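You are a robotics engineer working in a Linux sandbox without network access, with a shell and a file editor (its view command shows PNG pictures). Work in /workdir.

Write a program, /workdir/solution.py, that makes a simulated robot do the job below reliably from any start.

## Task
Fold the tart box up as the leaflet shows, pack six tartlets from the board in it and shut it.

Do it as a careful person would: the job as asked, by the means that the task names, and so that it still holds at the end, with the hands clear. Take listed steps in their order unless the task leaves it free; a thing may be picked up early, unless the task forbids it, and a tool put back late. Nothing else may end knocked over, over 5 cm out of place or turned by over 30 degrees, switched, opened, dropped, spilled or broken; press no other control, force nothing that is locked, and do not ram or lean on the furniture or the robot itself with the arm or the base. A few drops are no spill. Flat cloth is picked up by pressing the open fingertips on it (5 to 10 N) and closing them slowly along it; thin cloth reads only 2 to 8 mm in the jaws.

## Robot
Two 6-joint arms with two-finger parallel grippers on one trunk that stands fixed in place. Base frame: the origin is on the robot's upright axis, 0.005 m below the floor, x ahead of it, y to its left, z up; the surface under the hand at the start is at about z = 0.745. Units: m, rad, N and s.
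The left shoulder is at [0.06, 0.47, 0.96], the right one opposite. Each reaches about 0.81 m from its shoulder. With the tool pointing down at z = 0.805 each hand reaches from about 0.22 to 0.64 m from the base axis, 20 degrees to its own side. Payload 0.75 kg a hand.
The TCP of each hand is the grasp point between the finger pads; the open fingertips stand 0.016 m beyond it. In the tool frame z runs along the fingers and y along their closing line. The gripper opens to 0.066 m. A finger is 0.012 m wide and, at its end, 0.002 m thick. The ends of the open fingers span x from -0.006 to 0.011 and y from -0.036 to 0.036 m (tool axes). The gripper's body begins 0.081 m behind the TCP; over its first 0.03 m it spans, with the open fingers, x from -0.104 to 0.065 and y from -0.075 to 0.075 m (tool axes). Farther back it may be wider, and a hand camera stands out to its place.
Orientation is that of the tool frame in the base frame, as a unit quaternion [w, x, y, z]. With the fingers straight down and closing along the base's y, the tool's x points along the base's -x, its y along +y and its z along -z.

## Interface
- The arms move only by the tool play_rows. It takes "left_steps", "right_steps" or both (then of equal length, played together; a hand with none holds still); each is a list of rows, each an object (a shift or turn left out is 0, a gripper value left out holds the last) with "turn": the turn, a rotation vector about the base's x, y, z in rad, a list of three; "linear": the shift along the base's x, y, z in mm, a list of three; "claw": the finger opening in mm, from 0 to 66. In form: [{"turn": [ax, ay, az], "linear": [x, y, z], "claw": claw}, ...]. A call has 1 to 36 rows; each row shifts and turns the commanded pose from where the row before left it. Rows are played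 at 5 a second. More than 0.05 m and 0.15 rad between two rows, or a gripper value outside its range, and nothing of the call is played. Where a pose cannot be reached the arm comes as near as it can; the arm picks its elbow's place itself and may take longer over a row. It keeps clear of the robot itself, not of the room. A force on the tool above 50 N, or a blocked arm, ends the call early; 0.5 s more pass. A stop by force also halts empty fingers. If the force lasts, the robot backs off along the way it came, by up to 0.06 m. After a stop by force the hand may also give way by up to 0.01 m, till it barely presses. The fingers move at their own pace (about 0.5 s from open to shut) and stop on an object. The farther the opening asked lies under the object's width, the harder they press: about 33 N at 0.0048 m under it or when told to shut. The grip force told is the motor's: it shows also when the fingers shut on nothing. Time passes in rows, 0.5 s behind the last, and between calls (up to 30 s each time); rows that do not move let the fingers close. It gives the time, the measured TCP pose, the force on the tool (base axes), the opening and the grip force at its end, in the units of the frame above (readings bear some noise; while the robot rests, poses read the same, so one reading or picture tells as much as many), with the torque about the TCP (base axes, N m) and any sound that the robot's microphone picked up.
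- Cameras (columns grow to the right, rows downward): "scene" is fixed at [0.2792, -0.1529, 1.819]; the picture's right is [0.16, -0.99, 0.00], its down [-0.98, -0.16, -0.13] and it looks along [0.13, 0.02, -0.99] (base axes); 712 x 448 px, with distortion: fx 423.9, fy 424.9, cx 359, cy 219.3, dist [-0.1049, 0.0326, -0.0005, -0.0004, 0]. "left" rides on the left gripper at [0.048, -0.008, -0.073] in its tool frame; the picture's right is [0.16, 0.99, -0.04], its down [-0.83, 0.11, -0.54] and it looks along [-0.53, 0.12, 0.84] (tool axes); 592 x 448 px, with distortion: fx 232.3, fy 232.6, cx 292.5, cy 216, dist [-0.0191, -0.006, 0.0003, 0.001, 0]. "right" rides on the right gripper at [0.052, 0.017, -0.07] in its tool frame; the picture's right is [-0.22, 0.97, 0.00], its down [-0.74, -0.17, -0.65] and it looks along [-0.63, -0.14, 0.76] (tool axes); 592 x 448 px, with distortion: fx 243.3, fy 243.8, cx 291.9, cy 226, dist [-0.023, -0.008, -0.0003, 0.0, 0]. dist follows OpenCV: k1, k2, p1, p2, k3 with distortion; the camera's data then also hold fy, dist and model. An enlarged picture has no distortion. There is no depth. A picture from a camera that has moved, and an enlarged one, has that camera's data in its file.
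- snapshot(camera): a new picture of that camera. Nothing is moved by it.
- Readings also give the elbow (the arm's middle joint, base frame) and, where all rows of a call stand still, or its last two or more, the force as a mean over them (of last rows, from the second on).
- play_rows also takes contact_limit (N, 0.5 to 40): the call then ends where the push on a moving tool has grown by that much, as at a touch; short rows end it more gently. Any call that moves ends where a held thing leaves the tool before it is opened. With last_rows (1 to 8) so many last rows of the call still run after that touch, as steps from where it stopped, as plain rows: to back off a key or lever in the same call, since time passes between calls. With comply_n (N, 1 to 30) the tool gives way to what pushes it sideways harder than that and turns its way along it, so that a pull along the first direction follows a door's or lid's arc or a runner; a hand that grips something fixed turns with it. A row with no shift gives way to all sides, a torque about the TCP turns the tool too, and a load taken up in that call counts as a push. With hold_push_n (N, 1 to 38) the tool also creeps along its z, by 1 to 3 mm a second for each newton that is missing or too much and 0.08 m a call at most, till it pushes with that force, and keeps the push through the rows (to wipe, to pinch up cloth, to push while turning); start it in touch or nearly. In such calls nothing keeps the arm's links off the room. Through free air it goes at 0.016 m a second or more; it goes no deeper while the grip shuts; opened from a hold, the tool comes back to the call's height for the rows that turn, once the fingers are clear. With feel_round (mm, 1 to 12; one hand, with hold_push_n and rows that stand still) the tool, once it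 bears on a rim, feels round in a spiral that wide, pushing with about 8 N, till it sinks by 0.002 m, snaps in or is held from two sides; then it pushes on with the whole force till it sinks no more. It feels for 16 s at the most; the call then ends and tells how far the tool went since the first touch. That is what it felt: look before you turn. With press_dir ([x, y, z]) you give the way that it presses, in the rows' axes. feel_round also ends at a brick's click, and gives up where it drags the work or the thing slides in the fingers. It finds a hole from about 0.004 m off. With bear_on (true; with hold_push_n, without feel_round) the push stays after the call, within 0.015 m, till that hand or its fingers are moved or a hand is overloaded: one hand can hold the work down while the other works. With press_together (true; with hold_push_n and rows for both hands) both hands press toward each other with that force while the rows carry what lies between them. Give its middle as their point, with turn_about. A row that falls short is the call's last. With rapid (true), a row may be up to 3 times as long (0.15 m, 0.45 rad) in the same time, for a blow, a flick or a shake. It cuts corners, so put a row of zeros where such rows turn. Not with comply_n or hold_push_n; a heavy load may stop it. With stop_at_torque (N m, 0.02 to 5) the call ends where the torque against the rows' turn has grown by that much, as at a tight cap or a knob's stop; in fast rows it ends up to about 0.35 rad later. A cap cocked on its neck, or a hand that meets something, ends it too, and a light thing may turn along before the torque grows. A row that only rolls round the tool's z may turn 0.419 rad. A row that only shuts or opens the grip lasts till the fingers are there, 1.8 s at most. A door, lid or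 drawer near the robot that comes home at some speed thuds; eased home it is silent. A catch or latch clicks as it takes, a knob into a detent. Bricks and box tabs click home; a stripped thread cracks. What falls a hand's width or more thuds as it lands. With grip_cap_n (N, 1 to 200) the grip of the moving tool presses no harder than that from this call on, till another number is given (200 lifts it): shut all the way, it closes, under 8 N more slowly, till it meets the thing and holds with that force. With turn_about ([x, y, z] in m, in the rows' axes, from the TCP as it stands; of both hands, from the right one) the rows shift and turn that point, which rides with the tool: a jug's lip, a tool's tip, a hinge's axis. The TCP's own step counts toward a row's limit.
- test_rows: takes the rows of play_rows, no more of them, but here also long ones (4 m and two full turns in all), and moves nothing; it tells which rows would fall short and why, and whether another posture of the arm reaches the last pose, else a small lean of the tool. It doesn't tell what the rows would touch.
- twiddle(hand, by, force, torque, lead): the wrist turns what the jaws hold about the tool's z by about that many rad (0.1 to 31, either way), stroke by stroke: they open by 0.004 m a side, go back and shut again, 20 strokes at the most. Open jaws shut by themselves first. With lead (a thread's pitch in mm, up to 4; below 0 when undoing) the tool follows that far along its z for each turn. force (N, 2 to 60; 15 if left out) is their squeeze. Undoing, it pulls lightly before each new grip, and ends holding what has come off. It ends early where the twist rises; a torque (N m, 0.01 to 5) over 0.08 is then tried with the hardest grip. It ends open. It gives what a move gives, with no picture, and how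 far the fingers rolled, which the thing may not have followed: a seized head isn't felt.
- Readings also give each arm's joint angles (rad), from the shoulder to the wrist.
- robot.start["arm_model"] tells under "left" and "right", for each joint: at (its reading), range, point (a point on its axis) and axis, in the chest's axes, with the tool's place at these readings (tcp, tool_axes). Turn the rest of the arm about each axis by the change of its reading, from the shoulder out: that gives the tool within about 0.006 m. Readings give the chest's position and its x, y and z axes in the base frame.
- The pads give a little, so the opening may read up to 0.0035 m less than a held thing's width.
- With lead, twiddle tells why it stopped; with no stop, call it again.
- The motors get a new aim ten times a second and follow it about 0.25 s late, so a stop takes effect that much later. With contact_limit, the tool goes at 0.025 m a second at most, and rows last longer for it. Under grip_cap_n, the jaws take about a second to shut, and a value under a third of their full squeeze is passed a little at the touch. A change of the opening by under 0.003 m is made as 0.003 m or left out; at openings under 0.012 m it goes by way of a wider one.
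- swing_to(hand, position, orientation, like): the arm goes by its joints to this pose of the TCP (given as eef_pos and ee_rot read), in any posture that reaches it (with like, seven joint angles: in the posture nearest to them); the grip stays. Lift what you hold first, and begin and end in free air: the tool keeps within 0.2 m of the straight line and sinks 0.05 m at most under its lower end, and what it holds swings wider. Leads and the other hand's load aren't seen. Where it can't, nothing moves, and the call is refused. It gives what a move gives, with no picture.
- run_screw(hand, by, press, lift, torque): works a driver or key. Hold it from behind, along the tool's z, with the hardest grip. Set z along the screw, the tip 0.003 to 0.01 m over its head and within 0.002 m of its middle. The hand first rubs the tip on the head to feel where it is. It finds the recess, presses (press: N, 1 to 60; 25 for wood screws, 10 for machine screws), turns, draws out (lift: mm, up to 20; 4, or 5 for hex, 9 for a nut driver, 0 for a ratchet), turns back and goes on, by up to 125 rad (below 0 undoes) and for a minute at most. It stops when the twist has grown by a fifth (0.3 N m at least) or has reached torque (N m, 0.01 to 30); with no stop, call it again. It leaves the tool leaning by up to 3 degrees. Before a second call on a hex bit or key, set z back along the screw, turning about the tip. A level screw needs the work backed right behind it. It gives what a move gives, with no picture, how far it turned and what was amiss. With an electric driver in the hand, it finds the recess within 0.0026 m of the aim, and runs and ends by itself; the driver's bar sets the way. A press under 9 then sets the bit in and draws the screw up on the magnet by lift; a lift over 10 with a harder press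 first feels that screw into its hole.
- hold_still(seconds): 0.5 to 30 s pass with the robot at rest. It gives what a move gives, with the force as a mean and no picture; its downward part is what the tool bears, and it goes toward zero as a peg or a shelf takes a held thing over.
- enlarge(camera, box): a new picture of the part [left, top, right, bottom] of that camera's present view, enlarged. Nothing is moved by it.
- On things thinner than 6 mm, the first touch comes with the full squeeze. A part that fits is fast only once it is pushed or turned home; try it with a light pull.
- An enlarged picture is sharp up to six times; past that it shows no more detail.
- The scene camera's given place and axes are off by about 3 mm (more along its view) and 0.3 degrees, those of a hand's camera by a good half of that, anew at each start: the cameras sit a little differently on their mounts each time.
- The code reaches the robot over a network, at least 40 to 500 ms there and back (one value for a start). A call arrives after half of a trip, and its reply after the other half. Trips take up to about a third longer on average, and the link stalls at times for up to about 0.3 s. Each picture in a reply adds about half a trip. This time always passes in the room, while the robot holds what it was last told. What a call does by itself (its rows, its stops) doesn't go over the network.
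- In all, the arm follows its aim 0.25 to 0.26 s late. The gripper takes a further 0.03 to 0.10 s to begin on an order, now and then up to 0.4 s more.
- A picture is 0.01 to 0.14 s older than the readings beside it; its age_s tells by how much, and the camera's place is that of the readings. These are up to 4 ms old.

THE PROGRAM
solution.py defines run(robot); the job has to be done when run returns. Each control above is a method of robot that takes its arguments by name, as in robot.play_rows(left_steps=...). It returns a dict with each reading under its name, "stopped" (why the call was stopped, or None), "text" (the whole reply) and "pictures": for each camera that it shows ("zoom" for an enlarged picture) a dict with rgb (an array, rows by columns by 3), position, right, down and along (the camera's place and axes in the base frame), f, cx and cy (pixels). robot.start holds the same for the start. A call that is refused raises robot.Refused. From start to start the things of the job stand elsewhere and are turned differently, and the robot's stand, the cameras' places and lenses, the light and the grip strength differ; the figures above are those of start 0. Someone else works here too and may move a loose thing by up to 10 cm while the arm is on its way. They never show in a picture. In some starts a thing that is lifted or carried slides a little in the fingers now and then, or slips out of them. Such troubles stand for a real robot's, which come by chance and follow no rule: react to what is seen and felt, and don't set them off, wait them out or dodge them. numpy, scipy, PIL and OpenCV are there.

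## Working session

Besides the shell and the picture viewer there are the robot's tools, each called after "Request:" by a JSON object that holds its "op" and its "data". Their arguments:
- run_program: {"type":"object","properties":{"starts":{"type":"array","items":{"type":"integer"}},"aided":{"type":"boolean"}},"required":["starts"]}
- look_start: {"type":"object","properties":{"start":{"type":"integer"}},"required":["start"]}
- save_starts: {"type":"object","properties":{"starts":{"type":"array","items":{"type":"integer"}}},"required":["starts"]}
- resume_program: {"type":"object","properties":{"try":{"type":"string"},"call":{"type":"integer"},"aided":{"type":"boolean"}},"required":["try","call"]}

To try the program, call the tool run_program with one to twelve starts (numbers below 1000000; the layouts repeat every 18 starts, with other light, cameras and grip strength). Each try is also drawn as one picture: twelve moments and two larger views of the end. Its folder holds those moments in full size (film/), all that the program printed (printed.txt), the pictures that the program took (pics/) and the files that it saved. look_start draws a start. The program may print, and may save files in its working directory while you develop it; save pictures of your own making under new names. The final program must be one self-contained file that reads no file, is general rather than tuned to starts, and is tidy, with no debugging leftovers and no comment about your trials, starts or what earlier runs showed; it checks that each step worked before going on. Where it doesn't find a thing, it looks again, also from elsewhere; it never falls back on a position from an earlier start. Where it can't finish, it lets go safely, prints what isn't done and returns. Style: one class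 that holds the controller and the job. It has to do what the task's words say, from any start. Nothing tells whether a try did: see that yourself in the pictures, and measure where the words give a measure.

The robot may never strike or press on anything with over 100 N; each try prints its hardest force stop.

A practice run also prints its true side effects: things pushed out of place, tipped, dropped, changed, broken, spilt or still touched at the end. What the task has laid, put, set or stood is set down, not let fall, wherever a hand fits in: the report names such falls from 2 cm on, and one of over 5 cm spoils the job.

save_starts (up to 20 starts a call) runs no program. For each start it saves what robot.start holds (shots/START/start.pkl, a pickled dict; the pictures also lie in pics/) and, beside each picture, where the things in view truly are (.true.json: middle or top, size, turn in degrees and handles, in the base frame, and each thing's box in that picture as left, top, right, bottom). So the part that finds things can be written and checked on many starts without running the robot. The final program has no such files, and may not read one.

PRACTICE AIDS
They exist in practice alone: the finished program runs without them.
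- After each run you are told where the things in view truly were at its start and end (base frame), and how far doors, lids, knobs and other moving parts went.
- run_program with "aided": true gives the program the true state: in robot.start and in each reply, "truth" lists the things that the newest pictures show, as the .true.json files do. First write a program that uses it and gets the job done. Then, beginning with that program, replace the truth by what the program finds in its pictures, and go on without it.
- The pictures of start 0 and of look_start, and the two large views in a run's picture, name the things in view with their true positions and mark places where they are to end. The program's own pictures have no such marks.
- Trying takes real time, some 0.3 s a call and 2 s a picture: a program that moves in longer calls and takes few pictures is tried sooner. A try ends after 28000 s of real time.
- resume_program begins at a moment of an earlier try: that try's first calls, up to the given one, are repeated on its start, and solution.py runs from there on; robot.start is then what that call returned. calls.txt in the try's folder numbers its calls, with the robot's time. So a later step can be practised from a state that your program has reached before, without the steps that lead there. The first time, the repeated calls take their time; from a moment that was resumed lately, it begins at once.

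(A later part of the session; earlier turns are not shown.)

```bash
cd /workdir && cat src/b_vis.py src/d_see.py src/e_plan.py
```

```text
def project(picture, points):
    """Pixels of points given in the camera's own axes."""
    depth = np.maximum(points[..., 2], 1)
    x, y = points[..., 0] / depth, points[..., 1] / depth
    k = picture.get("dist", np.zeros(5))
    r2 = np.minimum(x * x + y * y, 4)
    radial = 1 + r2 * (k[0] + r2 * (k[1] + r2 * k[4]))
    x, y = (x * radial + 2 * k[2] * x * y + k[3] * (r2 + 2 * x * x),
            y * radial + 2 * k[3] * x * y + k[2] * (r2 + 2 * y * y))
    return np.stack([picture["cx"] + picture["f"] * x, picture["cy"] + picture.get("fy", picture["f"]) * y], -1)


def sample(image, pixels):
    pixels = pixels.astype(np.float32)
    return cv2.remap(image, pixels[..., 0], pixels[..., 1], cv2.INTER_LINEAR)


def greenness(colours):
    return np.log((colours[..., 1] + 8) / (colours[..., 0] + 8))


def yellowness(colours):
    return (colours[..., :2].min(-1) - colours[..., 2]) / (colours[..., :2].max(-1) + 20)


def place_points(frames, panel, points):
    axes, shifts = (np.array(column) for column in zip(*frames.values()))
    return np.einsum("nij,nj->ni", axes[panel], points) + shifts[panel]


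def meets_box(frames, eye, rays):
    """Which of the rays from the eye (box frame) meet the box."""
    hit = np.zeros(len(rays), bool)
    for name, (axes, shift) in frames.items():
        start, _, out = panel_edges(PANELS[name][3])
        origin, ways = (eye - shift) @ axes, rays @ axes
        for level in (0, CARD / 2, CARD):
            at = origin + ways * ((level - origin[2]) / (ways[:, 2] + 1e-9))[:, None]
            hit |= (at @ out.T - (start * out).sum(1) < 0.2).all(1)
    return hit


def match_outline(picture, eye, axes, angles, reach):
    """Look, within `reach` pixels of the box's expected outline, for where card borders on table.

    eye and axes are the camera's, in the box frame. Returns the outline's points (panel, flat place), the pixels and
    normals found for them, and how many points that should have shown were missed.
    """
    frames = panel_frames(angles)
    turned = np.array([frame[0] for frame in frames.values()])[RIM_PANEL]
    middle = place_points(frames, RIM_PANEL, RIM_POINT)
    out = np.einsum("nij,nj->ni", turned, RIM_OUT)
    across = unit(np.cross(middle - eye, np.cross(out, turned[:, :, 2])))
    across *= np.sign((across * out).sum(1))[:, None]
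    flat = RIM_POINT + Z * CARD / 2 * np.sign((across * turned[:, :, 2]).sum(1))[:, None]
    rays = place_points(frames, RIM_PANEL, flat) - eye
    far = np.linalg.norm(rays, axis=1)[:, None]
    pixel = project(picture, rays @ axes)
    height, width = picture["rgb"].shape[:2]
    keep = (rays @ axes[:, 2] > 0.5 * far[:, 0]) & (pixel > 4).all(1) & (pixel < (width - 5, height - 5)).all(1)
    for step in (2, 5):
        keep[keep] = ~meets_box(frames, eye, (rays + across * far * step / picture["f"])[keep])
    if keep.sum() < 5:
        return None
    tangent = unit(project(picture, (rays + np.cross(out, turned[:, :, 2])) @ axes) - pixel)
    normal = np.c_[tangent[:, 1], -tangent[:, 0]]
    normal *= np.sign(((project(picture, (rays + across) @ axes) - pixel) * normal).sum(1))[:, None]
    pixel, normal = pixel[keep], normal[keep]

    steps = np.arange(-reach - 4, reach + 4.1, 0.5)
    colours = sample(picture["smooth"], pixel[:, None] + normal[:, None] * steps[:, None])
    band = cv2.blur(colours, (5, 1))
    inner, outer = band[:, 2:-14], band[:, 14:-2]
    level = np.percentile(colours[..., 1], 90)
    rise = greenness(outer) - greenness(inner)
    valid = (rise > 0.07) & (inner[..., 1] > 0.42 * level) & (inner[..., 0] > 0.8 * outer[..., 0]) & (outer[..., 1] > 0.25 * level)
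    if valid.any():
        valid &= greenness(inner) > np.median(greenness(inner)[valid]) - 0.13
    white = cv2.GaussianBlur(colours[..., 0] - 0.5 * colours[..., 1], (5, 1), 1)
    fall = (white[:, 6:-10] - white[:, 10:-6]) / (inner[..., 1] + 20)
    best = np.clip((fall * valid).argmax(1), 1, fall.shape[1] - 2)
    rows = np.arange(len(best))
    a, b, c = fall[rows, best - 1], fall[rows, best], fall[rows, best + 1]
    found = valid[rows, best] & (b >= np.maximum(a, c)) & (b > 0.02)
    offset = steps[best + 8] + 0.25 * (a - c) / np.minimum(a - 2 * b + c, -1e-9)
    missed = ~found & (colours[:, len(steps) // 2 - 8:len(steps) // 2 + 9, 1].min(1) > 0.42 * level)
    return dict(panel=RIM_PANEL[keep][found], flat=flat[keep][found], normal=normal[found],
                pixel=(pixel + normal * offset[:, None])[found], missed=RIM_PANEL[keep][missed])


def outline_errors(picture, eye, axes, angles, match):
    points = place_points(panel_frames(angles), match["panel"], match["flat"])
    return ((project(picture, (points - eye) @ axes) - match["pixel"]) * match["normal"]).sum(1)


def fit_outline(pictures, model, start, spread, reaches, prior=None):
    """Adjust parameters till the box's outline fits the pictures.

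    model(parameters, picture) gives the camera's place and axes in the box frame, and the crease angles. `spread` is
    how far each parameter may be from `prior`. Returns the parameters, their spread afterwards, and for each panel the
    number of outline points that fit and that don't.
    """
    x = np.array(start, float)
    prior = x.copy() if prior is None else prior
    normal_matrix = np.eye(len(x))
    for reach in reaches:
        matches = [(picture, match_outline(picture, *model(x, picture), reach)) for picture in pictures]
        matches = [(picture, match) for picture, match in matches if match]

        def errors(p):
            return np.concatenate([[]] + [outline_errors(picture, *model(p, picture), match) for picture, match in matches])

        error = errors(x)
        slope = np.array([(errors(x + step * 1e-3) - error) * 1e3 for step in np.diag(spread)]).T
        for scale in (reach, reach / 2, reach / 3, reach / 4):
            weight = 1 / (1 + (error / scale) ** 2) ** 2 / max(1, reach / 4) ** 2
            normal_matrix = slope.T @ (slope * weight[:, None]) + np.eye(len(x))
            change = -np.linalg.solve(normal_matrix, slope.T @ (weight * error) + (x - prior) / spread)
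            x, error = x + change * spread, error + slope @ change
    panel, missed = (np.concatenate([[]] + [match[key] for _, match in matches]).astype(int) for key in ("panel", "missed"))
    close = abs(errors(x)) < 1.5
    fit_outline.last = matches, errors(x)  # DEV
    good, bad = (np.bincount(p, minlength=len(PANELS)) for p in (panel[close], np.r_[panel[~close], missed]))
    return x, spread * np.sqrt(np.diag(np.linalg.inv(normal_matrix))), good, bad

    # ---- Seeing

    def picture(self, camera, reply=None):
        pictures = (reply or self.call("snapshot", camera=camera))["pictures"]
        picture = dict(pictures.get("zoom") or pictures[camera], camera=camera)
        picture["smooth"] = cv2.GaussianBlur(picture["rgb"].astype(np.float32), (0, 0), 0.7)
        eye, axes = np.array(picture["position"]) * 1000, np.c_[picture["right"], picture["down"], picture["along"]]
        if camera in HANDS:
            tcp, tool = self.read_pose(camera)
            picture["motors"], eye, axes = self.motors(camera), (eye - tcp) @ tool, tool.T @ axes
        picture["mount"] = eye, axes
        return picture

    def close_up(self, places, margin):
        """An enlarged scene picture of some places and their surroundings."""
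        whole = self.overview
        eye, axes = self.camera(whole)
        pixels = project(whole, (places - eye) @ axes)
        margin *= whole["f"] / (eye[2] - self.table)
        box = np.clip([pixels.min(0) - margin, pixels.max(0) + margin], 0, whole["rgb"].shape[1::-1])
        return self.picture("scene", self.call("enlarge", camera="scene", box=box.astype(int).ravel().tolist()))

    def camera(self, picture, errors=None):
        """The true place and axes of the camera that took a picture."""
        eye, axes = picture["mount"]
        if picture["camera"] not in HANDS:
            return eye, axes
        errors = self.errors[picture["camera"]] if errors is None else errors
        tcp, tool = self.pose(picture["camera"], picture["motors"], errors)
        return tcp + tool @ (eye + errors[9:12]), tool @ turn(np.radians(errors[12:])) @ axes

    def box_frame(self, box=None):
        x, y, yaw = self.box if box is None else box
        return vec(x, y, self.table), about(Z, yaw)

    def box_outline(self):
        origin, axes = self.box_frame()
        return origin + place_points(panel_frames(self.angles), RIM_PANEL, RIM_POINT) @ axes.T

    def seen_from_box(self, camera, box=None):
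        origin, axes = self.box_frame(box)
        return (camera[0] - origin) @ axes, axes.T @ camera[1]

    def top_view(self, picture, height=0.0, grid=GRID):
        """The picture laid onto a grid of places, at a height over the table."""
        eye, axes = self.camera(picture)
        points = (np.dstack([grid, np.full(grid.shape[:2], self.table + height)]) - eye) @ axes
        return sample(picture["smooth"], project(picture, points)) * (points[..., 2:] > 0.5 * np.linalg.norm(points, axis=2)[..., None])

    def table_and_card(self, picture):
        """Which cells of GRID show bare table, and which show something white."""
        view = self.top_view(picture)
        green, light = greenness(view), view[..., 1]
        middle = (abs(GRID - (470, 200)) < (200, 500)).all(2) & (light > 60)
        table_green = np.percentile(green[middle], 85)
        table_light = np.median(light[middle & (abs(green - table_green) < 0.04)])
        bright = middle & (light > table_light) & (green < table_green - 0.08) & (green > table_green - 0.4)
        card_green = np.median(green[bright]) if bright.any() else table_green - 0.25
        share = (green - card_green) / (table_green - card_green)
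        return (share > 0.55) & (light > 0.45 * table_light), (abs(share) < 0.45) & (light > 0.75 * table_light)

    def search_box(self, picture, yaws):
        """The place and yaw at which the box's plan best covers something white with table around it."""
        table, card = (mask.astype(np.float32) for mask in self.table_and_card(picture))
        frames, best = panel_frames(self.angles), (-np.inf, None)
        for yaw in yaws:
            shape = np.zeros((191, 191), np.float32)
            for name, (axes, shift) in frames.items():
                corners = (panel_edges(PANELS[name][3])[0] @ axes.T + shift) @ about(Z, yaw).T
                cv2.fillConvexPoly(shape, np.round(corners[:, 1::-1] / CELL + 95).astype(np.int32), 1)
            border = cv2.dilate(shape, np.ones((9, 9))) - shape
            score = sum(cv2.filter2D(image, -1, kernel, borderType=cv2.BORDER_CONSTANT)
                        for image, kernel in ((0.3 * card - 2 * table, shape), (table - 3 * card, border)))
            if score.max() > best[0]:
                best = score.max(), vec(*GRID[np.unravel_index(score.argmax(), score.shape)], yaw)
        return best[1]

    def find_blank(self):
        """Find the flat blank; its known size also gives the table's height."""
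        def model(x, picture):
            eye, axes = self.seen_from_box(self.camera(picture), x[:3])
            return eye - Z * x[3], axes, {}

        whole = self.overview = self.picture("scene")
        self.box = self.search_box(whole, np.arange(-180, 180, 3))
        for enlarged in (False, True):
            picture = self.close_up(self.box_outline(), 25) if enlarged else whole
            x, _, good, bad = fit_outline([picture], model, np.r_[self.box, 0], vec(15, 15, 4, 8), (8, 5, 3, 2))
            self.box, self.table = x[:3], self.table + x[3]
        print("blank", self.box, round(self.table, 1), good.sum(), bad.sum())  # DEV
        return whole

    def calibration_views(self, hand, count):
        """Poses from which the hand's camera sees the blank, picked to tell the most about the arm's errors."""
        origin, box_axes = self.box_frame()
        marks = origin + RIM_POINT[(abs(RIM_POINT[:, :2] - (0, 75)) > (120, 255)).any(1)][::5] @ box_axes.T
        picture, random, options = self.picture(hand, self.robot.start), np.random.default_rng(0), []
        for _ in range(6000):
            at = vec(random.uniform(*LANE), origin[1] + random.uniform(-330, 330), self.table + random.uniform(100, 170))
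            along = unit(origin + box_axes @ vec(random.uniform(-90, 90), random.uniform(-170, 300), 0) - at - Z * 90)
            point = waypoint(at, tool_axes(along, about(Z, random.uniform(0, 360))[0]), 66, speed=0)
            if along[2] > -cos(42) or at[0] - 200 * along[0] > LANE[1] + 50 or not self.can_reach(hand, point, 0.3):
                continue
            picture["motors"] = self.joints(hand, point["tcp"], point["axes"])
            cameras = [self.camera(picture, errors) for errors in np.r_[np.zeros((1, 15)), np.diag(ARM_ERRORS) / 100]]
            pixels = np.array([project(picture, (marks - eye) @ axes) for eye, axes in cameras])
            shown = (abs(pixels[0] - (296, 105)) < (270, 85)).all(1) & (unit(marks - cameras[0][0]) @ cameras[0][1][:, 2] > 0.6)
            if shown.sum() >= 14:
                slope = (pixels[1:] - pixels[0])[:, shown].reshape(15, -1) * 100 / np.sqrt(shown.sum())
                options.append((slope @ slope.T, picture["motors"], point))
            if len(options) == 150:
                break
        known, chosen = np.eye(15), []
        for _ in range(min(count, len(options))):
            chosen.append(options.pop(int(np.argmax([np.linalg.slogdet(known + option[0])[1] for option in options]))))
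            known += chosen[-1][0]
        q = self.motors(hand)
        while chosen:
            _, q, point = chosen.pop(int(np.argmin([abs(option[1] - q).max() for option in chosen])))
            yield point

    def calibrate(self, hand, count):
        """Learn the arm's errors from pictures of the flat blank."""
        def model(errors, picture):
            return *self.seen_from_box(self.camera(picture, errors)), {}

        pictures = []
        for point in list(self.calibration_views(hand, count)):
            self.travel(hand, point)
            pictures.append(self.picture(hand))
        errors, spread, good, bad = fit_outline(pictures, model, self.errors[hand], ARM_ERRORS, (40, 30, 20, 12, 6, 3, 3), np.zeros(15))
        self.errors[hand] = errors
        self.wanted[hand] = self.pose(hand)
        print(hand, errors.round(2), good.sum(), bad.sum())  # DEV

    def at(self, place, along, closing, claw, box=None, push=(0, 0, 0), **more):
        """A waypoint given in the box's frame."""
        origin, axes = self.box_frame(box)
        return waypoint(origin + axes @ place, axes @ tool_axes(along, closing), claw, push=axes @ push, **more)

    def look(self, loose=(), hands=(), shift=8.0):
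        """Correct the box's place, and the angles of the loose creases (name: how far each may be off)."""
        loose = dict(loose)

        def model(x, picture):
            return *self.seen_from_box(self.camera(picture), x[:3]), {**self.angles, **dict(zip(loose, x[3:]))}

        start = np.r_[self.box, [self.angles[name] for name in loose]]
        pictures = [self.close_up(self.box_outline(), 40)] + [self.picture(hand) for hand in hands]
        x, spread, good, bad = fit_outline(pictures, model, start, vec(shift, shift, shift / 4, *loose.values()), (30, 20, 12, 8, 4, 3))
        self.box = x[:3]
        self.angles.update(zip(loose, x[3:]))
        return spread, good, bad

    # ---- Where on the table the box is worked on

    def map_table(self, picture):
        """Note the table's top, the board, and what else stands about."""
        def cleaned(mask):
            mask = cv2.morphologyEx(mask.astype(np.uint8), cv2.MORPH_OPEN, np.ones((3, 3)))
            return cv2.morphologyEx(mask, cv2.MORPH_CLOSE, np.ones((9, 9)))

        def filled(cells):
            return cv2.fillConvexPoly(np.zeros(GRID.shape[:2], np.uint8), cv2.convexHull(np.round(cells).astype(np.int32)), 1)

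        def largest(mask):
            outlines = cv2.findContours(cleaned(mask), cv2.RETR_EXTERNAL, cv2.CHAIN_APPROX_SIMPLE)[0]
            if not outlines:
                raise Trouble("the table or the board is not to be seen")
            return filled(max(outlines, key=cv2.contourArea))

        view, (table, white) = self.top_view(picture), self.table_and_card(picture)
        own = filled((self.box_outline()[:, :2] - GRID[0, 0])[:, ::-1] / CELL)
        self.support = largest(table | own)
        self.board = largest(self.support & (view[..., 0] > 1.35 * view[..., 2] + 5) & ~table & ~white & (1 - own))
        tall = cleaned(white & self.support & (1 - cv2.dilate(own | self.board, np.ones((5, 5)))))
        tartlets = cv2.dilate(cleaned(yellowness(view) > 0.36) & self.support & (1 - own), np.ones((7, 7)))
        self.heights = np.minimum(tall * 6 + 1.9 * depth_in(tall), 270) + self.board * BOARD + tartlets * TARTLET_HEIGHT
        self.room = depth_in(self.heights == 0) - depth_in(self.heights > 0)

    def clearance(self, boxes):
        """How far the box, as it is now, would be from other things at each of these places."""
        outline = place_points(panel_frames(self.angles), RIM_PANEL, RIM_POINT)[:, :2].astype(np.float32)
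        corners = cv2.convexHull(outline)[:, 0]
        points = [a + (b - a) * part for a, b in zip(corners, np.roll(corners, 1, 0)) for part in np.arange(0, 1, 25 / np.linalg.norm(b - a))]
        points += [(0, y) for y in range(-80, 260, 40)]
        return np.min([on_grid(self.room, on_boxes(boxes, *point)) for point in points], 0)

    def work_place(self, step, *later):
        """The best place for the box for a step of the job, and if may be for later ones; where it lies, if that will do."""
        boxes = np.stack(np.meshgrid(np.arange(300, 460, 4), np.arange(-60, 400, 4), np.arange(-20, 21, 2.5)), -1).reshape(-1, 3)
        boxes = np.r_[[self.box], boxes]

        def beyond(hand, reach, x, y):
            return np.linalg.norm(on_boxes(boxes, x, y) - SHOULDER[hand][:2] - self.errors[hand][6:8], axis=1) - reach

        def too_near(x, *ys):
            return 2 * (PLINTH_EDGE + self.errors["left"][6] + 25 - np.max([on_boxes(boxes, x, y)[:, 0] for y in ys], 0))

        def too_low(x, y, height):
            return (on_grid(self.heights, on_boxes(boxes, x, y)) - height) / 2

        shortfalls = {
            "left side": [too_near(-189, -45, 45), beyond("left", 550, 100, 0)],
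            "right side": [too_near(-125, 0), beyond("left", 550, 110, 0), too_low(185, 0, 90)],
            "left front ear": [too_near(-184, -126), beyond("left", 560, -60, -126), 0.5 * beyond("right", 690, 50, -170)],
            "right front ear": [beyond("left", 552, 100, -126), too_low(195, -100, 90)],
            "front": [too_near(-170, 45), 12 - on_grid(self.room, on_boxes(boxes, -68, -215)), 0.5 * beyond("right", 700, -68, -66),
                      2 * beyond("right", 745, -68, -66), beyond("left", 560, 96, 0), too_low(170, 0, 100)],
            "back": [too_near(-184, 121), 0.5 * beyond("right", 670, -96, -46), beyond("left", 550, 100, 0), too_low(192, 100, 105)],
            "right lid wing": [too_near(-90, 290), beyond("left", 530, 130, 230)],
            "left lid wing": [too_near(-174, 205, 250), beyond("left", 530, 130, 230)],
            "packing": [too_near(-172, -110), 0.1 * beyond("right", 570, 56, 32), beyond("left", 560, -96, 45), beyond("left", 620, 0, -16)],
        }
        general = [2 * (16 - self.clearance(boxes))] + [50 - 50 * on_grid(self.support, on_boxes(boxes, -85, y)) for y in (-80, 80, 260)]
        cost = (np.maximum(shortfalls[step] + general, 0) ** 2).sum(0) + 0.3 * (boxes[:, 2] ** 2 + np.linalg.norm(boxes - self.box, axis=1))
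        if cost[0] < cost.min() + 100:
            return self.box
        cost += sum(0.1 * (np.maximum(shortfalls[name], 0) ** 2).sum(0) for name in later) + 1000 * (cost > cost.min() + 50)
        return boxes[cost.argmin()]

    def slide_way(self, goal):
        """The places through which the box gets to the goal with the most room to spare."""
        count = int(max(np.linalg.norm((goal - self.box)[:2]) / 12, abs(goal - self.box)[2] / 2.5)) + 2
        bows = [vec(x, y, 0) for x in range(-60, 61, 20) for y in range(-60, 61, 20)]
        ways = np.linspace(self.box, goal, count) + np.array([np.outer(sin(np.linspace(0, 180, count)), bow) for bow in bows])
        squeeze = np.maximum(20 - self.clearance(ways.reshape(-1, 3)), 0).reshape(len(bows), -1)
        return ways[((squeeze ** 2).mean(1) + 0.3 * np.linalg.norm(bows, axis=1)).argmin()]
```

```bash
cd /workdir && cat src/f_flap.py src/g_front.py
```

```text
    # ---- Folding a flap with one hand: one finger holds the card down inside the crease, the other works the flap

    def rolled(self, flap, roll):
        """The way the fingers point and close when the hand is rolled over a crease."""
        out = flap["out"]
        along = (out * sin(roll) - Z * cos(roll)) * cos(flap["skew"]) + np.cross(out, Z) * sin(flap["skew"])
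        return along, flap["sense"] * (out * cos(roll) + Z * sin(roll))

    def straddle(self, flap, inside, height, roll, gap, claw=None, press=0.0, pull=0.0, **more):
        """The holding fingertip `inside` the crease, with the hand rolled so that the other finger rises."""
        return self.at(flap["crease"] - flap["out"] * inside + Z * height, *self.rolled(flap, roll), gap if claw is None else claw,
                       finger=-flap["sense"], gap=gap, push=-press * Z - pull * flap["out"], **more)

    def flaps(self, name):
        """The places along a flap's crease, and the turns of the hand, at which it can be worked."""
        _, out, crease, corners = PANELS[name]
        corners, lengthwise = np.c_[corners, np.zeros(len(corners))], abs(np.cross(out, Z))
        edge = corners[corners @ out > (corners @ out).max() - 1] @ lengthwise
        return [dict(name=name, out=out, length=(corners @ out).max() - crease, sense=sense, skew=skew, aside=abs(aside),
                     crease=out * crease + lengthwise * (edge.mean() + aside * np.ptp(edge)))
                for aside in (0, 0.27, -0.27) for sense in (1, -1) for skew in (0, 12, -12, 24, -24)]

    def flap(self, name):
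        """The handiest way for the left hand to straddle a flap's crease."""
        def effort(flap):
            way = [self.straddle(flap, 63.5 - flap["length"] + roll / 4, CARD, roll, 66 - roll, press=30, pull=4) for roll in range(0, 43, 7)]
            return min(self.effort("left", way), self.effort("left", way[:-1]) + 100) + 30 * flap["aside"]

        return min((dict(flap, effort=effort(flap)) for flap in self.flaps(name)), key=lambda flap: flap["effort"])

    def hover(self, flap):
        below = self.straddle(flap, 16, 0, 0, 66)
        ahead = unit((below["tcp"] - SHOULDER["left"]) * (1, 1, 0))
        for lean in (0, 10, 20, 30):
            along = ahead * sin(lean) - Z * cos(lean)
            point = waypoint(below["tcp"] - along * 150, tool_axes(along, below["axes"][:, 1]), 66, speed=0)
            if self.can_reach("left", point):
                break
        self.travel("left", point)

    def hold_down(self, flap, inside, roll, press):
        self.approach("left", [self.straddle(flap, inside, height, roll, 66) for height in (75, 10)])
        self.move([self.straddle(flap, inside, CARD, roll, 66, press=press * k / 3, pull=k, speed=5) for k in range(4)])
        tcp, axes = self.pose("left")
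        self.errors["left"][8] -= 0.6 * np.clip((tcp + axes @ vec(3, -34 * flap["sense"], 16))[2] - self.table - CARD, -4, 4)

    def easing(self, flap, inside, roll, press):
        """The way to let a flap spring back slowly."""
        return [self.straddle(flap, inside, CARD, roll, gap, press=press) for gap in np.r_[np.arange(self.gap("left") + 4, 64, 6), 66]]

    def lift_off(self, flap, inside, roll):
        self.move([self.straddle(flap, inside, CARD, roll, 66, press=12), self.straddle(flap, inside, 8, roll, 66),
                   self.straddle(flap, inside, 12, 0, 66), self.straddle(flap, min(inside, 25), 60, 0, 66)])

    def pry(self, flap, enough, squeeze=17, pull=7, dip=2.3, press=30):
        """Pinch the flap's edge and roll the hand, so that friction lifts it; then again, with a deeper hold each time."""
        length, name = flap["length"], flap["name"]
        inside = 63.5 - length * cos(self.angles[name]) - 2 * sin(self.angles[name])

        def roll_and_gap(angle, depth):
            edge = vec(inside + length * cos(angle), length * sin(angle) - 2.7)
            gap = np.sqrt(max(edge @ edge - depth ** 2, 1))
            return bearing(edge) - bearing((gap, depth)), gap - 1

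        self.hold_down(flap, inside, -dip, press)
        for _ in range(4):
            depth = max(length * sin(self.angles[name]) - 0.7, 0)
            steps = [(*roll_and_gap(angle, depth), angle) for angle in np.arange(self.angles[name], 115, 4)]
            gap = steps[0][1]
            self.move([self.straddle(flap, inside, CARD, -dip, gap, gap - 12, press, pull - 1)] * 6, grip_cap_n=squeeze if depth < 6 else 12)
            steps = [(roll, gap, angle) for roll, gap, angle in steps[1:]
                     if roll < 33 + min(depth, 8) and (roll < 15 or self.can_reach("left", self.straddle(flap, inside, CARD, roll, gap), 0.02))]
            self.move([self.straddle(flap, inside, CARD, roll, gap, max(gap - 12, 0), press + 4, pull + 1) for roll, gap, _ in steps])
            roll, gap, angle = steps[-1]
            held = self.reading["left_grip_force"] > 4
            self.move(self.easing(flap, inside, roll, press) + [self.straddle(flap, inside, CARD, 0, 66, press=press)] * held)
            if not held:
                break
            self.angles[name], roll = rest_angle(angle - 4), 0
            if self.angles[name] > enough + 3:
                break
        self.lift_off(flap, inside, roll)

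    def bend(self, flap, end, press=28):
        """Close the fingers on a flap that is off the table, roll the hand on over it, and let it come back slowly."""
        length, angle = flap["length"], self.angles[flap["name"]]
        inside = min(60 - length * cos(angle), 45)
        steps = [(0, 66, angle)]
        for a in np.arange(angle, end, 0.5):
            face = np.linspace(0, length, 100)[:, None] * vec(cos(a), sin(a)) + vec(inside + 1.6 * sin(a), -2 - 1.6 * cos(a))
            if a < 138:
                roll = np.clip((a - 65) * 0.75, 0, 42)
                touched = np.argmax(face @ vec(cos(roll), sin(roll)) * (face @ vec(-sin(roll), cos(roll)) >= 0))
            else:
                roll = bearing(face[touched])
            gap = min(face[touched] @ vec(cos(roll), sin(roll)) - 1, steps[-1][1])
            if steps[-1][1] - gap >= 3 or abs(roll - steps[-1][0]) > 4 or a >= end - 0.5:
                steps.append((roll, gap, a))
        steps = [step for step in steps if not step[0] or self.can_reach("left", self.straddle(flap, inside, CARD, *step[:2]), 0.02)]
        end = steps[-1][2]
        self.hold_down(flap, inside, 0, press)
        self.move([self.straddle(flap, inside, CARD, roll, gap, None, press, np.interp(a, (30, 120, 150), (2, 5, 0))) for roll, gap, a in steps],
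                  grip_cap_n=200)
        rest = self.angles[flap["name"]] = rest_angle(end)
        back = [step for step in steps[::-1] if step[2] > rest - 15]
        self.move([self.straddle(flap, inside, CARD, roll, gap, None, press) for roll, gap, _ in back])
        self.move(self.easing(flap, inside, back[-1][0], press))
        self.lift_off(flap, inside, back[-1][0])

    def on_wall(self, flap, angle, up, box=None, **more):
        """The fingertips shut on a standing flap, `up` from its crease."""
        out, roll = flap["out"], np.clip(angle - 90, 0, 50)
        return self.at(flap["crease"] + Z * CARD / 2 + (out * cos(angle) + Z * sin(angle)) * up, *self.rolled(flap, roll), 0, box, **more)

    def crease(self, name, end=152, press=24):
        """Take a standing side by its top and press it over."""
        angle, rest = self.angles[name], rest_angle(end - 16)
        angles = np.r_[np.arange(angle, end, 5), end, np.arange(end, rest, -4)]
        self.follow("left", self.best_ways(left=[
            pinching([self.on_wall(flap, a, 35, push=-Z * np.interp(a, (85, 100, 145), (0, 5, press))) for a in angles], 44)
            for flap in self.flaps(name) if not flap["aside"]]))
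        self.angles[name] = rest
        self.park("left")
        self.look({name: 10})

    def carry(self, *steps):
        """Slide the box by one of its sides to where the next steps are best done."""
        def sliding(flap):
            angle = self.angles[flap["name"]]
            return pinching([self.on_wall(flap, a, 26, box) for a, box in ((angle, self.box), *((90, box) for box in boxes), (angle, goal))], 48)

        goal = self.work_place(*steps)
        handles = [name for name in SIDE_WALLS if self.angles[name] > 40]
        if goal is self.box or not handles:
            return
        print("goal", steps[0], goal, self.clearance(goal[None]))  # DEV
        boxes = self.slide_way(goal)
        self.follow("left", self.best_ways(left=[sliding(flap) for name in handles for flap in self.flaps(name)]))
        self.box = goal
        self.park("left")
        self.look()

    def raise_flap(self, name, enough=42):
        for _ in range(4):
            flap = self.flap(name)
            self.hover(flap)
            self.look({name: 15}, ["left"])
            if self.angles[name] > enough:
                return
            self.pry(flap, enough)
        raise Trouble(f"the {name} won't come up")

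    # ---- The sides and the front

    def fold_sides(self):
        for name in sorted(SIDE_WALLS, key=lambda name: self.flap(name)["effort"]):
            self.carry(name, *FRONT_STEPS)
            self.raise_flap(name)
            self.carry(name, *FRONT_STEPS)
            self.crease(name)

    def leaning(self, hand, lean, aside=0.0):
        """The way the fingers point, in the box's frame, when a hand leans back towards its shoulder."""
        origin, axes = self.box_frame()
        return unit((origin - SHOULDER[hand]) * (1, 1, 0)) @ axes @ about(Z, -aside) * sin(lean) - Z * cos(lean)

    def ear_ways(self, name, far=158):
        """Ways for the left hand to twist an ear in by its free end. Its side leans out, so that the ear clears the base."""
        wall, out, _, corners = PANELS[name]
        up = PANELS[wall][1]

        def twisting(first, sense):
            angles = np.r_[np.linspace(first, far, 12), far, np.linspace(far, rest_angle(far), 8)]
            way = pinching([self.astride(name, {wall: 82, name: angle}, (up * 127.5 + out * (abs(corners[1][1]) - 17))[:2], -up, sense)
                            for angle in angles], 40 if first == self.angles[name] else 54)
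            # Where the wrist can't turn all the way, the open hand pushes the ear through the first part.
            aside = self.box_frame()[1] @ (up * 0.62 - out * 0.14) * (first - self.angles[name])
            return [shifted(point, aside) for point in way[:2]] + [dict(way[1], speed=8)] + way[2:]

        return [twisting(first, sense) for first in (self.angles[name], max(self.angles[name], 52)) for sense in (1, -1)]

    def fold_front_ear(self, sign):
        """The right hand presses the blank down while the left folds the ear."""
        def pressing(x, lean, aside, closing):
            return [self.at(vec(x, -170, height), self.leaning("right", lean, aside), closing, 0, push=-Z * press, speed=5)
                    for height, press in ((70, 0), (12, 0), (CARD, 0), (CARD, 8), (CARD, 15))]

        name = SIDES[sign] + " front ear"
        self.carry(name, "front")
        way, hold = self.best_ways(left=self.ear_ways(name), right=[
            pressing(-sign * x, lean, aside, about(Z, yaw)[0])
            for x in (0, 40, 75) for lean in (28, 36, 42, 48) for aside in (0, 15) for yaw in range(0, 360, 45)])
        self.follow("right", hold, within=4)
        self.follow("left", way)
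        self.angles[name] = 82
        self.park(*HANDS)
        self.look({name: 10})

    def over_front_wall(self, steps, sense, lean):
        """One fingertip `inside` the front wall's crease at a height, the other one outside."""
        return [dict(self.at(vec(55, inside - 86.5, height), -Z * cos(lean) + X * sin(lean), Y * sense, claw, finger=sense,
                             gap=max(claw, inside), push=-Z * press, speed=5), hold=(sense, lean)) for inside, height, claw, press in steps]

    def tipped(self, grip, edge, degrees):
        """Where a hand that grips the box must go to tip it over one of its bottom edges."""
        origin, axes = self.box_frame()
        pivot, tilt = origin + axes @ edge, about(axes @ unit(np.cross(Z, edge)), degrees)
        return dict(grip, tcp=pivot + tilt @ (grip["tcp"] - pivot), axes=tilt @ grip["axes"], push=np.zeros(3), speed=5)

    def roll_front_wall(self):
        """The left hand tips the box; the right gets a finger under the front wall, stands it up and rolls it over.

        Returns the way by which that finger eases off and presses again.
        """
        def sweep(leans, aside):
            steps = [(-135, 70, 0, 0), (-120, 9, 0, 0), (-88, 11, 0, 0)]
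            steps += [(-84 * cos(a), 84 * sin(a), 2 * sin(a), 2 * cos(a)) for a in range(18, 91, 12)]
            steps += [(11, 81, 4, -2), (20, 74, 3, -4), (25, 64, 2, -6), (27, 55, 1, -8), (27, 50, 1, -8)]
            steps += [(24, 62, 0, 0), (28, 68, 0, 0), (23, 68, 0, 0), (27, 60, 2, -4), (29, 50, 3, -7)]
            return [self.at(vec(-68, s - 86.5, z), self.leaning("right", np.interp(s, (-88, 0), leans), aside), Y, 40, finger=-1,
                            push=vec(0, ahead, up), speed=8) for s, z, ahead, up in steps]

        def grip(flap):
            upright = self.on_wall(flap, 89, 28, speed=5)
            return taking(self.on_wall(flap, self.angles["left side"], 28), 36) + [upright, self.tipped(upright, X * 100, 9)]

        later = self.over_front_wall([(37, 50, 54, 0)], -1, -8)
        hold, way = self.best_ways(left=[grip(flap) for flap in self.flaps("left side") if flap["crease"][1] > 20 and not flap["skew"]],
                                   right=[sweep((first, last), aside) for first in (35, 40) for last in (35, 40, 45, 50, 55, 60)
                                          for aside in (-20, -10, 0, 12, 20)], keep_clear=later)
        upright = hold[-2]
        self.follow("left", hold)
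        self.follow("right", way[:3])
        self.move([dict(upright, push=-Z * press) for press in (0, 10, 20)])
        self.move(right=way[3:-5])
        self.move(leaving(upright))
        self.angles.update({"front wall": 90, "wall top": 90, "inner wall": 5, "left side": 90, "right side": 90,
                            "left front ear": 90, "right front ear": 90})
        return way[-5:]

    def seat_far_ear(self, easing):
        """With the far side held upright and the right finger easing off, the far ear slips in under the front wall's top."""
        way = self.best_ways(left=[taking(self.on_wall(flap, 88, 28), 36) + [self.on_wall(flap, 92, 28, push=-Z * 20)]
                                   for flap in self.flaps("right side")])
        self.follow("left", way)
        self.move(right=easing)
        self.move(leaving(way[-1]))

    def take_over_front_wall(self, easing):
        """The left hand sets a finger on the inner wall, which gives when nothing props it; then the right hand lifts off."""
        take = [(37, 110, 54, 0), (37, 58, 54, 0), (37, 49, 54, 4), (37, 40, 54, 4), (22, 10, 24, 4)]
        for _ in range(6):
            self.seat_far_ear(easing)
            way = self.best_ways(left=[self.over_front_wall(take, sense, lean) for sense in (1, -1) for lean in (-8, 0, 8)])[:-1]
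            self.follow("left", way, within=2)
            if self.pose("left")[0][2] < way[-1]["tcp"][2] + 5.5:
                self.move(right=[shifted(easing[-1], Z * 25, push=Z * 2), backed(shifted(easing[-1], Z * 25), 30, 40)])
                return way[0]["hold"]
            self.move(way[1::-1])
        raise Trouble("the inner wall won't turn down")

    def tuck_inner_wall(self, hold):
        """One finger of the left hand backs the front wall while the other turns the inner wall down to its slots."""
        down = [(36, 34, 48, 4), (34, 28, 40, 3), (30, 25, 32, 2), (26, 23, 27, 2), (23, 18, 23.5, 2), (22, 12, 23.5, 3), (22, 10, 23.5, 4)]
        squeeze = [(20, 10, 0, 2), (14, 12, 0, 1)] + [(10, 14, 0, 0)] * 5
        self.look()
        self.move(self.over_front_wall(down, *hold))
        for _ in range(8):
            self.move(self.over_front_wall(squeeze, *hold))
            if self.gap("left") < 10.5:
                break
        self.angles["inner wall"] = 90

    def press_tabs_home(self, hold):
        """While the left hand pinches the two walls together, the right presses on their top till both tabs have clicked."""
        def pressing(lean, aside):
            return [self.at(vec(-68, -74, height), self.leaning("right", lean, aside), Y, 40, finger=-1, speed=5) for height in (80, 62, 50)]

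        above, near, top = self.best_ways(right=[pressing(lean, aside) for lean in range(35, 61, 5) for aside in (-20, -10, 0, 12, 20)])
        down = self.box_frame()[1] @ vec(0, 0.15, -1)
        for _ in range(3):
            self.move(self.over_front_wall([(10, 13, 0, press) for press in (0, 8, 16, 16, 16)], *hold))
            self.settle("right", [above, near], 2)
            for press in (8, 16, 24, 32):
                self.move(right=[dict(top, push=down * press * part) for part in (0.5, 1, 1, 1, 1)])
                if self.clicks >= 2:
                    break
            self.move(self.over_front_wall([(10, 13, 0, 0), (11, 13, 12, 0), (14, 13, 18, 0)] + [(22, 13, 36, 0)] * 3, *hold))
            if self.clicks >= 2:
                break
            self.move(right=[top, near])
        self.move(self.over_front_wall([(22, 70, 36, 0)], *hold))
        self.move(right=[top, above])
        self.park(*HANDS)
        self.look({"front wall": 10})
        if self.clicks < 2:
            raise Trouble("the front wall's tabs won't click home")

    def fold_front(self):
        for sign in SIDES:
            self.fold_front_ear(sign)
        self.carry("front")
        self.mark("ears")  # DEV
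        self.clicks = 0
        easing = self.roll_front_wall()
        self.look()
        hold = self.take_over_front_wall(easing)
        self.tuck_inner_wall(hold)
        self.press_tabs_home(hold)
```

```bash
cd /workdir && cat src/h_back.py src/i_pack.py src/j_shut.py
```

```text
    # ---- The back and the lid

    def astride(self, name, angles, place, along, sense):
        """The fingertips shut on a panel. The place and the way they point are given as on the flat blank."""
        axes, shift = panel_frames(angles)[name]
        return self.at(axes @ vec(*place, CARD / 2) + shift, axes @ along, axes[:, 2] * sense, 0)

    def hold_box(self):
        """The right hand takes the near side by its front end, with its bulk turned away from the lid."""
        grips = [self.astride("left side", {"left side": 89}, (-130.5, -46), X * cos(lean) + Y * sin(lean), sense)
                 for sense in (1, -1) for lean in (35, 40)]
        way = self.best_ways(right=[taking(grip, 30) + [dict(grip, push=-Z * 12)] for grip in grips if grip["axes"][2, 0] > 0])
        self.follow("right", [dict(way[1], tcp=way[1]["tcp"] + Z * 45)] + way[1:])
        return way[-1]

    def release_box(self, grip):
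        away = self.box_frame()[1] @ vec(-3, -16, 22)
        self.move(right=[backed(grip, 0, claw) for claw in (0, 30, 30)] + [dict(backed(grip, 0, 30), tcp=grip["tcp"] + away * k) for k in (1, (4, 4, 1))])

    def fold_back_ears(self):
        """One finger pushes each ear round and squeezes it against its side, which the other finger backs."""
        def squeezing(sign, sense, lean):
            steps = [(-18, 38, 32), (-18, 38, 32), (8, 36, 18), (22, 27, 16), (30, 12, 16), (33, -5, 16), (31, -18, 14), (25, -27, 10),
                     (17, -32, 6), (11, -34, 4), (7, -35, 3), (7, -35, 3)]
            steps += steps[:3:-1] + [(30, 12, 16)]
            return [self.at(vec(sign * (96.5 - inside), 83.3 + behind, 28 if 0 < k < len(steps) - 1 else 75), Y * -sin(lean) - Z * cos(lean),
                            X * sense, inside + outside - 2, finger=-sign * sense, speed=9) for k, (inside, behind, outside) in enumerate(steps)]

        grip = self.hold_box()
        self.look()
        for sign, side in SIDES.items():
            self.follow("left", self.best_ways(left=[squeezing(sign, sense, lean) for sense in (1, -1) for lean in (0, 12)]))
            self.angles[side + " back ear"] = 90
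        self.release_box(grip)
        self.park(*HANDS)
        self.look({side + " back ear": 10 for side in SIDES.values()})

    def fold_flap(self, name, end, enough):
        self.raise_flap(name, 28)
        for _ in range(3):
            self.bend(self.flap(name), end)
            self.park("left")
            self.look({name: 10})
            if self.angles[name] > enough:
                return

    def raise_back_wall(self):
        """The right hand tips the box; the left gets a finger under the lid and swings it up, which creases the back wall."""
        def sweep(sense, lean, aside):
            steps = [(262, 80), (246, 10), (196, 12)] + [(194 * cos(a), 194 * sin(a)) for a in (*range(12, 93, 10), 96, *range(90, 29, -10))]
            return [self.at(vec(0, 86.5 + s, z), about(Z, aside) @ vec(0, -sin(lean), -cos(lean)), Y * sense, 64, finger=sense, speed=12)
                    for s, z in steps + [(205, 70), (245, 90)]]

        self.carry("back")
        grip = self.hold_box()
        self.look()
        way = self.best_ways(left=[sweep(sense, lean, aside) for sense in (1, -1) for lean in (40, 45) for aside in (0, 15, 30)])
        self.move(right=[self.tipped(grip, -Y * 88, 5)])
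        self.follow("left", way[:3])
        self.move(right=[backed(grip, 0, 0), grip])
        self.move(way[3:])
        self.angles["back wall"] = 28
        self.release_box(grip)
        self.park(*HANDS)
        self.look({"back wall": 8})

    def fold_back(self):
        self.carry("back")
        self.fold_back_ears()
        self.mark("be")  # DEV
        for side in ("right", "left"):
            self.carry(side + " lid wing")
            self.fold_flap(side + " lid wing", 174, 87)
        self.fold_flap("lid flap", 114, 50)
        self.mark("flat")  # DEV
        self.raise_back_wall()
        self.carry("packing")

    # ---- Packing

    def find_tartlets(self, picture, floor, places, margin):
        """The middles of the round yellow fillings near some places, for tartlets that stand at this height over the table."""
        low, high = places[:, :2].min(0) - margin, places[:, :2].max(0) + margin
        grid = np.dstack(np.mgrid[low[0]:high[0], low[1]:high[1]])
        view = self.top_view(picture, floor + TARTLET_HEIGHT - 2, grid)
        slope = np.array(np.gradient(cv2.GaussianBlur(np.log(np.maximum(view @ vec(1, 1, -1), 0) + 20), (0, 0), 0.6)))
        offsets = np.mgrid[-25:26, -25:26]
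        ring = np.exp(-(np.hypot(*offsets) - FILLING_RADIUS) ** 2 / 0.8)
        inwards = -offsets * ring / ring.sum() / FILLING_RADIUS
        fit = sum(cv2.filter2D(part / (np.hypot(*slope) + 0.02), -1, kernel) for part, kernel in zip(slope, inwards))
        found = (fit > 0.63) & (fit == cv2.dilate(fit, np.ones((41, 41)))) & (cv2.blur(yellowness(view), (25, 25)) > 0.18)
        return grid[found][np.argsort(-fit[found])][:len(SEATS)]

    def see_tartlets(self):
        """Where the tartlets stand: x, y and the height of their foot over the table."""
        self.look()
        self.map_table(self.picture("scene"))
        area = np.r_[GRID[self.board > 0], [self.box[:2]]]
        for margin in (100, 250):
            picture = self.close_up(np.c_[area, np.full(len(area), self.table)], margin)
            places = self.find_tartlets(picture, BOARD, area, margin)
            if len(places) == len(SEATS):
                break
        floor, eye = np.where(self.in_box(places), CARD, BOARD * on_grid(self.board, places)), self.camera(picture)[0]
        return np.c_[places + (places - eye[:2]) * ((BOARD - floor) / (eye[2] - self.table))[:, None], floor]

    def in_box(self, places):
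        return (abs((places[:, :2] - self.box[:2]) @ self.box_frame()[1][:2, :2]) < (96, 86)).all(1)

    def on_tartlet(self, place, yaw, lean, claw):
        """The fingers on both sides of a tartlet, the hand leaning about the line they close on."""
        axes = about(Z, yaw) @ about(Y, lean) @ tool_axes(-Z, Y)
        return waypoint(place + Z * (self.table + 19) + axes[:, 2] * 8.5, axes, claw, speed=12)

    def plan_transfer(self, tartlets, movable, goal, yaws):
        """The hand, the tartlet and the way of least effort to bring one of the movable tartlets to the goal."""
        def cost(hand, place, yaw, lean, claw, others):
            point = self.on_tartlet(place, yaw, lean, claw)
            effort = self.effort(hand, [shifted(point, Z * (CARRY_HEIGHT - place[2])), point])
            if effort > 100:
                return np.inf
            tops = np.c_[tartlets[others] + Z * (self.table + TARTLET_HEIGHT), np.full(others.sum(), TARTLET_RADIUS)]
            return effort + np.interp(finger_room(point, np.r_[tops, rim]), (-20, -2, 3, 10), (600, 60, 15, 0))

        rim, inside, plans = np.c_[self.box_outline(), np.ones(len(RIM_POINT))], self.in_box(tartlets), []
        endings = sorted((cost(hand, goal, yaw, lean, 57, ~(movable & inside)), hand, yaw, lean)
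                         for hand in HANDS for yaw in yaws for lean in range(-36, 37, 9))
        for end_cost, hand, yaw, lean in endings:
            if end_cost < min([200] + [plan[0] for plan in plans]):
                for k in np.flatnonzero(movable):
                    opening, others = 58 if inside[k] else 66, np.arange(len(tartlets)) != k
                    plans += [(end_cost + cost(hand, tartlets[k], yaw + twist, lean, opening, others) + abs(twist) / 20,
                               hand, k, yaw, twist, lean, opening) for twist in range(-165, 166, 15)]
        for total, hand, k, yaw, twist, lean, opening in sorted(plans)[:200]:
            stations = np.r_[[(*tartlets[k], yaw + twist)],
                             np.linspace((*tartlets[k, :2], CARRY_HEIGHT, yaw + twist), (*goal[:2], CARRY_HEIGHT, yaw), 6), [(*goal, yaw)]]
            way = [self.on_tartlet(station[:3], station[3], lean, TARTLET_GRIP) for station in stations]
            if total < 250 + 250 * inside[k] and self.effort(hand, way) < 100:
                print("transfer", hand, round(total), tartlets[k], round(yaw), twist, lean)  # DEV
                return hand, tartlets[k], way, opening
        return None

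    def tartlet_offset(self, hand, place):
        """How far from a place the hand's camera sees a tartlet, or None."""
        offsets = self.find_tartlets(self.picture(hand), place[2], place[None], 42) - place[:2]
        near = [np.r_[offset, 0] for offset in offsets if np.linalg.norm(offset) < 16]
        if not near or abs(near[0]).max() > 4: print("offset", near)  # DEV
        return near[0] if near else None

    def holds_tartlet(self, hand):
        tcp, axes = self.pose(hand)
        middle, ring = tcp + axes @ vec(3, 0, 7.5), np.c_[cos(np.arange(0, 360, 20)), sin(np.arange(0, 360, 20))]
        view = self.top_view(self.picture(hand), middle[2] - self.table, middle[:2] + np.multiply.outer((4, 8, 12), ring))
        print("holds", np.percentile(yellowness(view) * 100, (10, 50)).round(), round(self.gap(hand), 1), self.reading[hand + "_grip_force"])  # DEV
        return np.mean(yellowness(view) > 0.25) > 0.6

    def bring(self, hand, way):
        """Move with a tartlet. So light a grip is at times felt as lost, so the camera decides whether it is."""
        for _ in range(6):
            try:
                self.settle(hand, way, 2.5, carrying=True)
                return True
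            except Trouble:
                if not self.holds_tartlet(hand):
                    return False
                way = way[np.argmin([np.linalg.norm(point["tcp"] - self.pose(hand)[0]) for point in way]):]
        self.settle(hand, way, 2.5)
        return True

    def transfer(self, hand, tartlet, way, opening, aside=np.zeros(3)):
        """Carry a tartlet along a way, low and lightly held, and tell whether it got there.

        It comes down `aside` of its goal, clear of its neighbours, and is then eased over.
        """
        self.approach(hand, [dict(way[1], claw=opening)] * 2)
        offset = self.tartlet_offset(hand, tartlet)
        if offset is None:
            return False
        grasp, down = shifted(way[0], offset), way[-1]
        self.settle(hand, [shifted(grasp, Z * 20, claw=opening)], 2.5)
        self.settle(hand, [dict(grasp, claw=opening)], 2.5)
        self.move(**{hand: [grasp] * 8}, grip_cap_n=2)
        held = (self.bring(hand, [shifted(grasp, Z * 12, speed=5), shifted(way[1], offset), *way[2:-2], shifted(way[-2], aside)])
                and self.holds_tartlet(hand) and self.bring(hand, [shifted(down, aside + Z * 28)])
                and self.bring(hand, [shifted(down, aside + Z * 5), shifted(down, Z * 4, speed=4)]))
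        if held:
            self.move(**{hand: [dict(down, speed=2)]})
        released = dict(self.here(hand), claw=57)
        self.move(**{hand: [released] * 5})
        self.move(**{hand: [shifted(released, Z * 14, speed=4), self.aloft(hand, released)]})
        return held

    def pass_on(self, tartlets, movable):
        """Set a tartlet down on the part of the board that the other hand reaches."""
        spots = GRID[depth_in(self.board) > 34]
        spots = spots[(np.linalg.norm(spots[:, None] - tartlets[:, :2], axis=2) > 66).all(1)]
        for spot in spots[np.linalg.norm(spots - SHOULDER["left"][:2], axis=1).argsort()][:200:20]:
            plan = self.plan_transfer(tartlets, movable, np.r_[spot, BOARD], range(0, 360, 30))
            if plan:
                self.transfer(*plan)
                self.park(plan[0])
                return
        raise Trouble("no tartlet is in reach")

    def pack(self):
        """Fill the seats. Only a tartlet that was set down counts; one that slipped into the box is taken up again."""
        for _ in range(30):
            tartlets = self.see_tartlets()
            origin, axes = self.box_frame()
            seats = origin * (1, 1, 0) + SEATS @ axes.T
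            seated = np.linalg.norm(tartlets[:, None] - seats, axis=2) < 16
            self.filled &= seated.any(0)
            if self.filled.all() or len(tartlets) != 6: print("tarts", ((tartlets - origin) @ axes)[self.in_box(tartlets), :2].round().astype(int).tolist(), len(tartlets))  # DEV
            if self.filled.all():
                return
            seat, loose = self.filled.argmin(), ~seated[:, self.filled].any(1)
            astray = loose & self.in_box(tartlets)
            plan = self.plan_transfer(tartlets, astray if astray.any() else loose, seats[seat], self.box[2] + vec(0, 180))
            if plan:
                self.filled[seat] = self.transfer(*plan, axes @ X * 6 * np.sign(SEATS[seat, 0]))
                self.park(plan[0])
            else:
                self.pass_on(tartlets, loose)
        raise Trouble("the tartlets are not all in the box")

    # ---- Shutting

    def from_behind(self, hold, place, lean, gap, finger, push):
        """The left hand leaning back over the lid's crease, with its front (-1) or its rear (1) fingertip at a place."""
        sense, aside = hold
        return dict(self.at(place, (-Y * sin(lean) - Z * cos(lean)) * cos(aside) + X * sin(aside), (Y * cos(lean) - Z * sin(lean)) * sense,
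                            gap, finger=finger * sense, speed=10, push=push), hold=hold)

    def on_lid(self, hold, above, span):
        """The front finger `span` from the crease on the lid, which is `above` degrees from shut."""
        normal = vec(0, sin(above), cos(above))
        return self.from_behind(hold, LID_CREASE + np.cross(X, normal) * span + normal * 2.6, min(above - 8, 45), 66, -1, -normal * 200 / span)

    def over_lid_crease(self, hold, above, force):
        """The front finger on the lid, and the rear one behind the back wall, where it keeps the box from sliding."""
        normal, rear = vec(0, sin(above), cos(above)), vec(0, 92, 35)
        span = LID_CREASE + np.cross(X, normal) * 54 + normal * 2.6 - rear
        return self.from_behind(hold, rear, bearing((-span[1], span[2])), min(np.linalg.norm(span) - 2, 66), 1, -normal * force)

    def lower_lid(self):
        """The right hand holds the box while the left swings the back wall up and the lid over."""
        def swing(hold):
            steps = (383, 60, 24), (343, 30, 24), (243, 50, 24), (223, 54, 36), (203, 58, 48), (183, 62, 60), (163, 60, 66), (135, 57, 66)
            return ([self.from_behind(hold, vec(0, y, z), 45, gap, 1, np.zeros(3)) for y, z, gap in steps]
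                    + [self.on_lid(hold, *step) for step in ((84, 75), (76, 95), (67, 110), (58, 110), (49, 110), (36, 105), (24, 90))])

        grip = self.hold_box()
        self.look()
        way = self.best_ways(left=[swing((sense, aside)) for sense in (1, -1) for aside in (0, 10, 20, -10)])
        self.follow("left", way[:-2], within=3)
        self.release_box(grip)
        self.move(way[-2:])
        self.angles.update({"back wall": 90, "lid": 66})
        return way[0]["hold"]

    def tuck_lid_flap(self, hold, above=18):
        """With the lid ajar, a right finger folds its flap in over the front wall; the lid then goes down a little."""
        def pushing(lean, aside):
            steps = [(*(crease - radius * vec(cos(a), sin(a)) - (5, 3)), push) for radius, a, push in
                     ((85, 0, 0), (44, 22, 0), (36, 40, 0), (33, 55, 1), (33, 70, 2), (33, 86, 3))]
            steps += [(-78, 62, 3), (-79, 57, 3), (-79, 57, 3), (-79, 57, 3), (-105, 70, 0)]
            return [self.at(vec(-10, y, z), about(Z, aside) @ vec(0, sin(lean), -cos(lean)), X, 0, speed=6, push=Y * push) for y, z, push in steps]

        aim = above
        self.look({"lid": 6, "lid flap": 8})
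        self.move([self.on_lid(hold, 22, 54)])
        for _ in range(4):
            self.move([self.over_lid_crease(hold, aim, 4)] * 2)
            self.angles["lid"] = 90 - above
            self.look({"lid": 6, "lid flap": 8})
            off = 90 - self.angles["lid"] - above
            if abs(off) < 2.5:
                break
            aim -= 0.7 * np.clip(off, -8, 8)
        crease = LID_CREASE[1:] + 162.7 * vec(-cos(above + off), sin(above + off))
        way = self.best_ways(right=[pushing(lean, aside) for lean in (25, 32, 40) for aside in (0, -15, -30)])
        self.follow("right", way[:6])
        self.move([self.over_lid_crease(hold, aim - less, force) for less, force in ((3, 4), (6, 5), (9, 6), (11, 7), (11, 7))], way[6:-1])
        self.move(right=way[-1:])
        self.angles.update({"lid": 81, "lid flap": 90})
        self.move(right=[shifted(way[-1], self.box_frame()[1] @ vec(0, *by)) for by in ((0, 50), (35, 50))])
        self.look({"lid": 6, "lid flap": 25}, ["right"])

    def shut_lid(self):
        hold = self.lower_lid()
        self.tuck_lid_flap(hold)
        way = [self.over_lid_crease(hold, *step) for step in ((4, 10), (0, 10), (0, 10), (0, 10), (0, 0))]
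        self.move(way + [shifted(way[-1], self.box_frame()[1] @ vec(0, *by)) for by in ((8, 7), (15, 55))])
        self.angles.update({"lid": 90, "lid flap": 90})
        self.park(*HANDS)
        self.look({"lid": 5})
```

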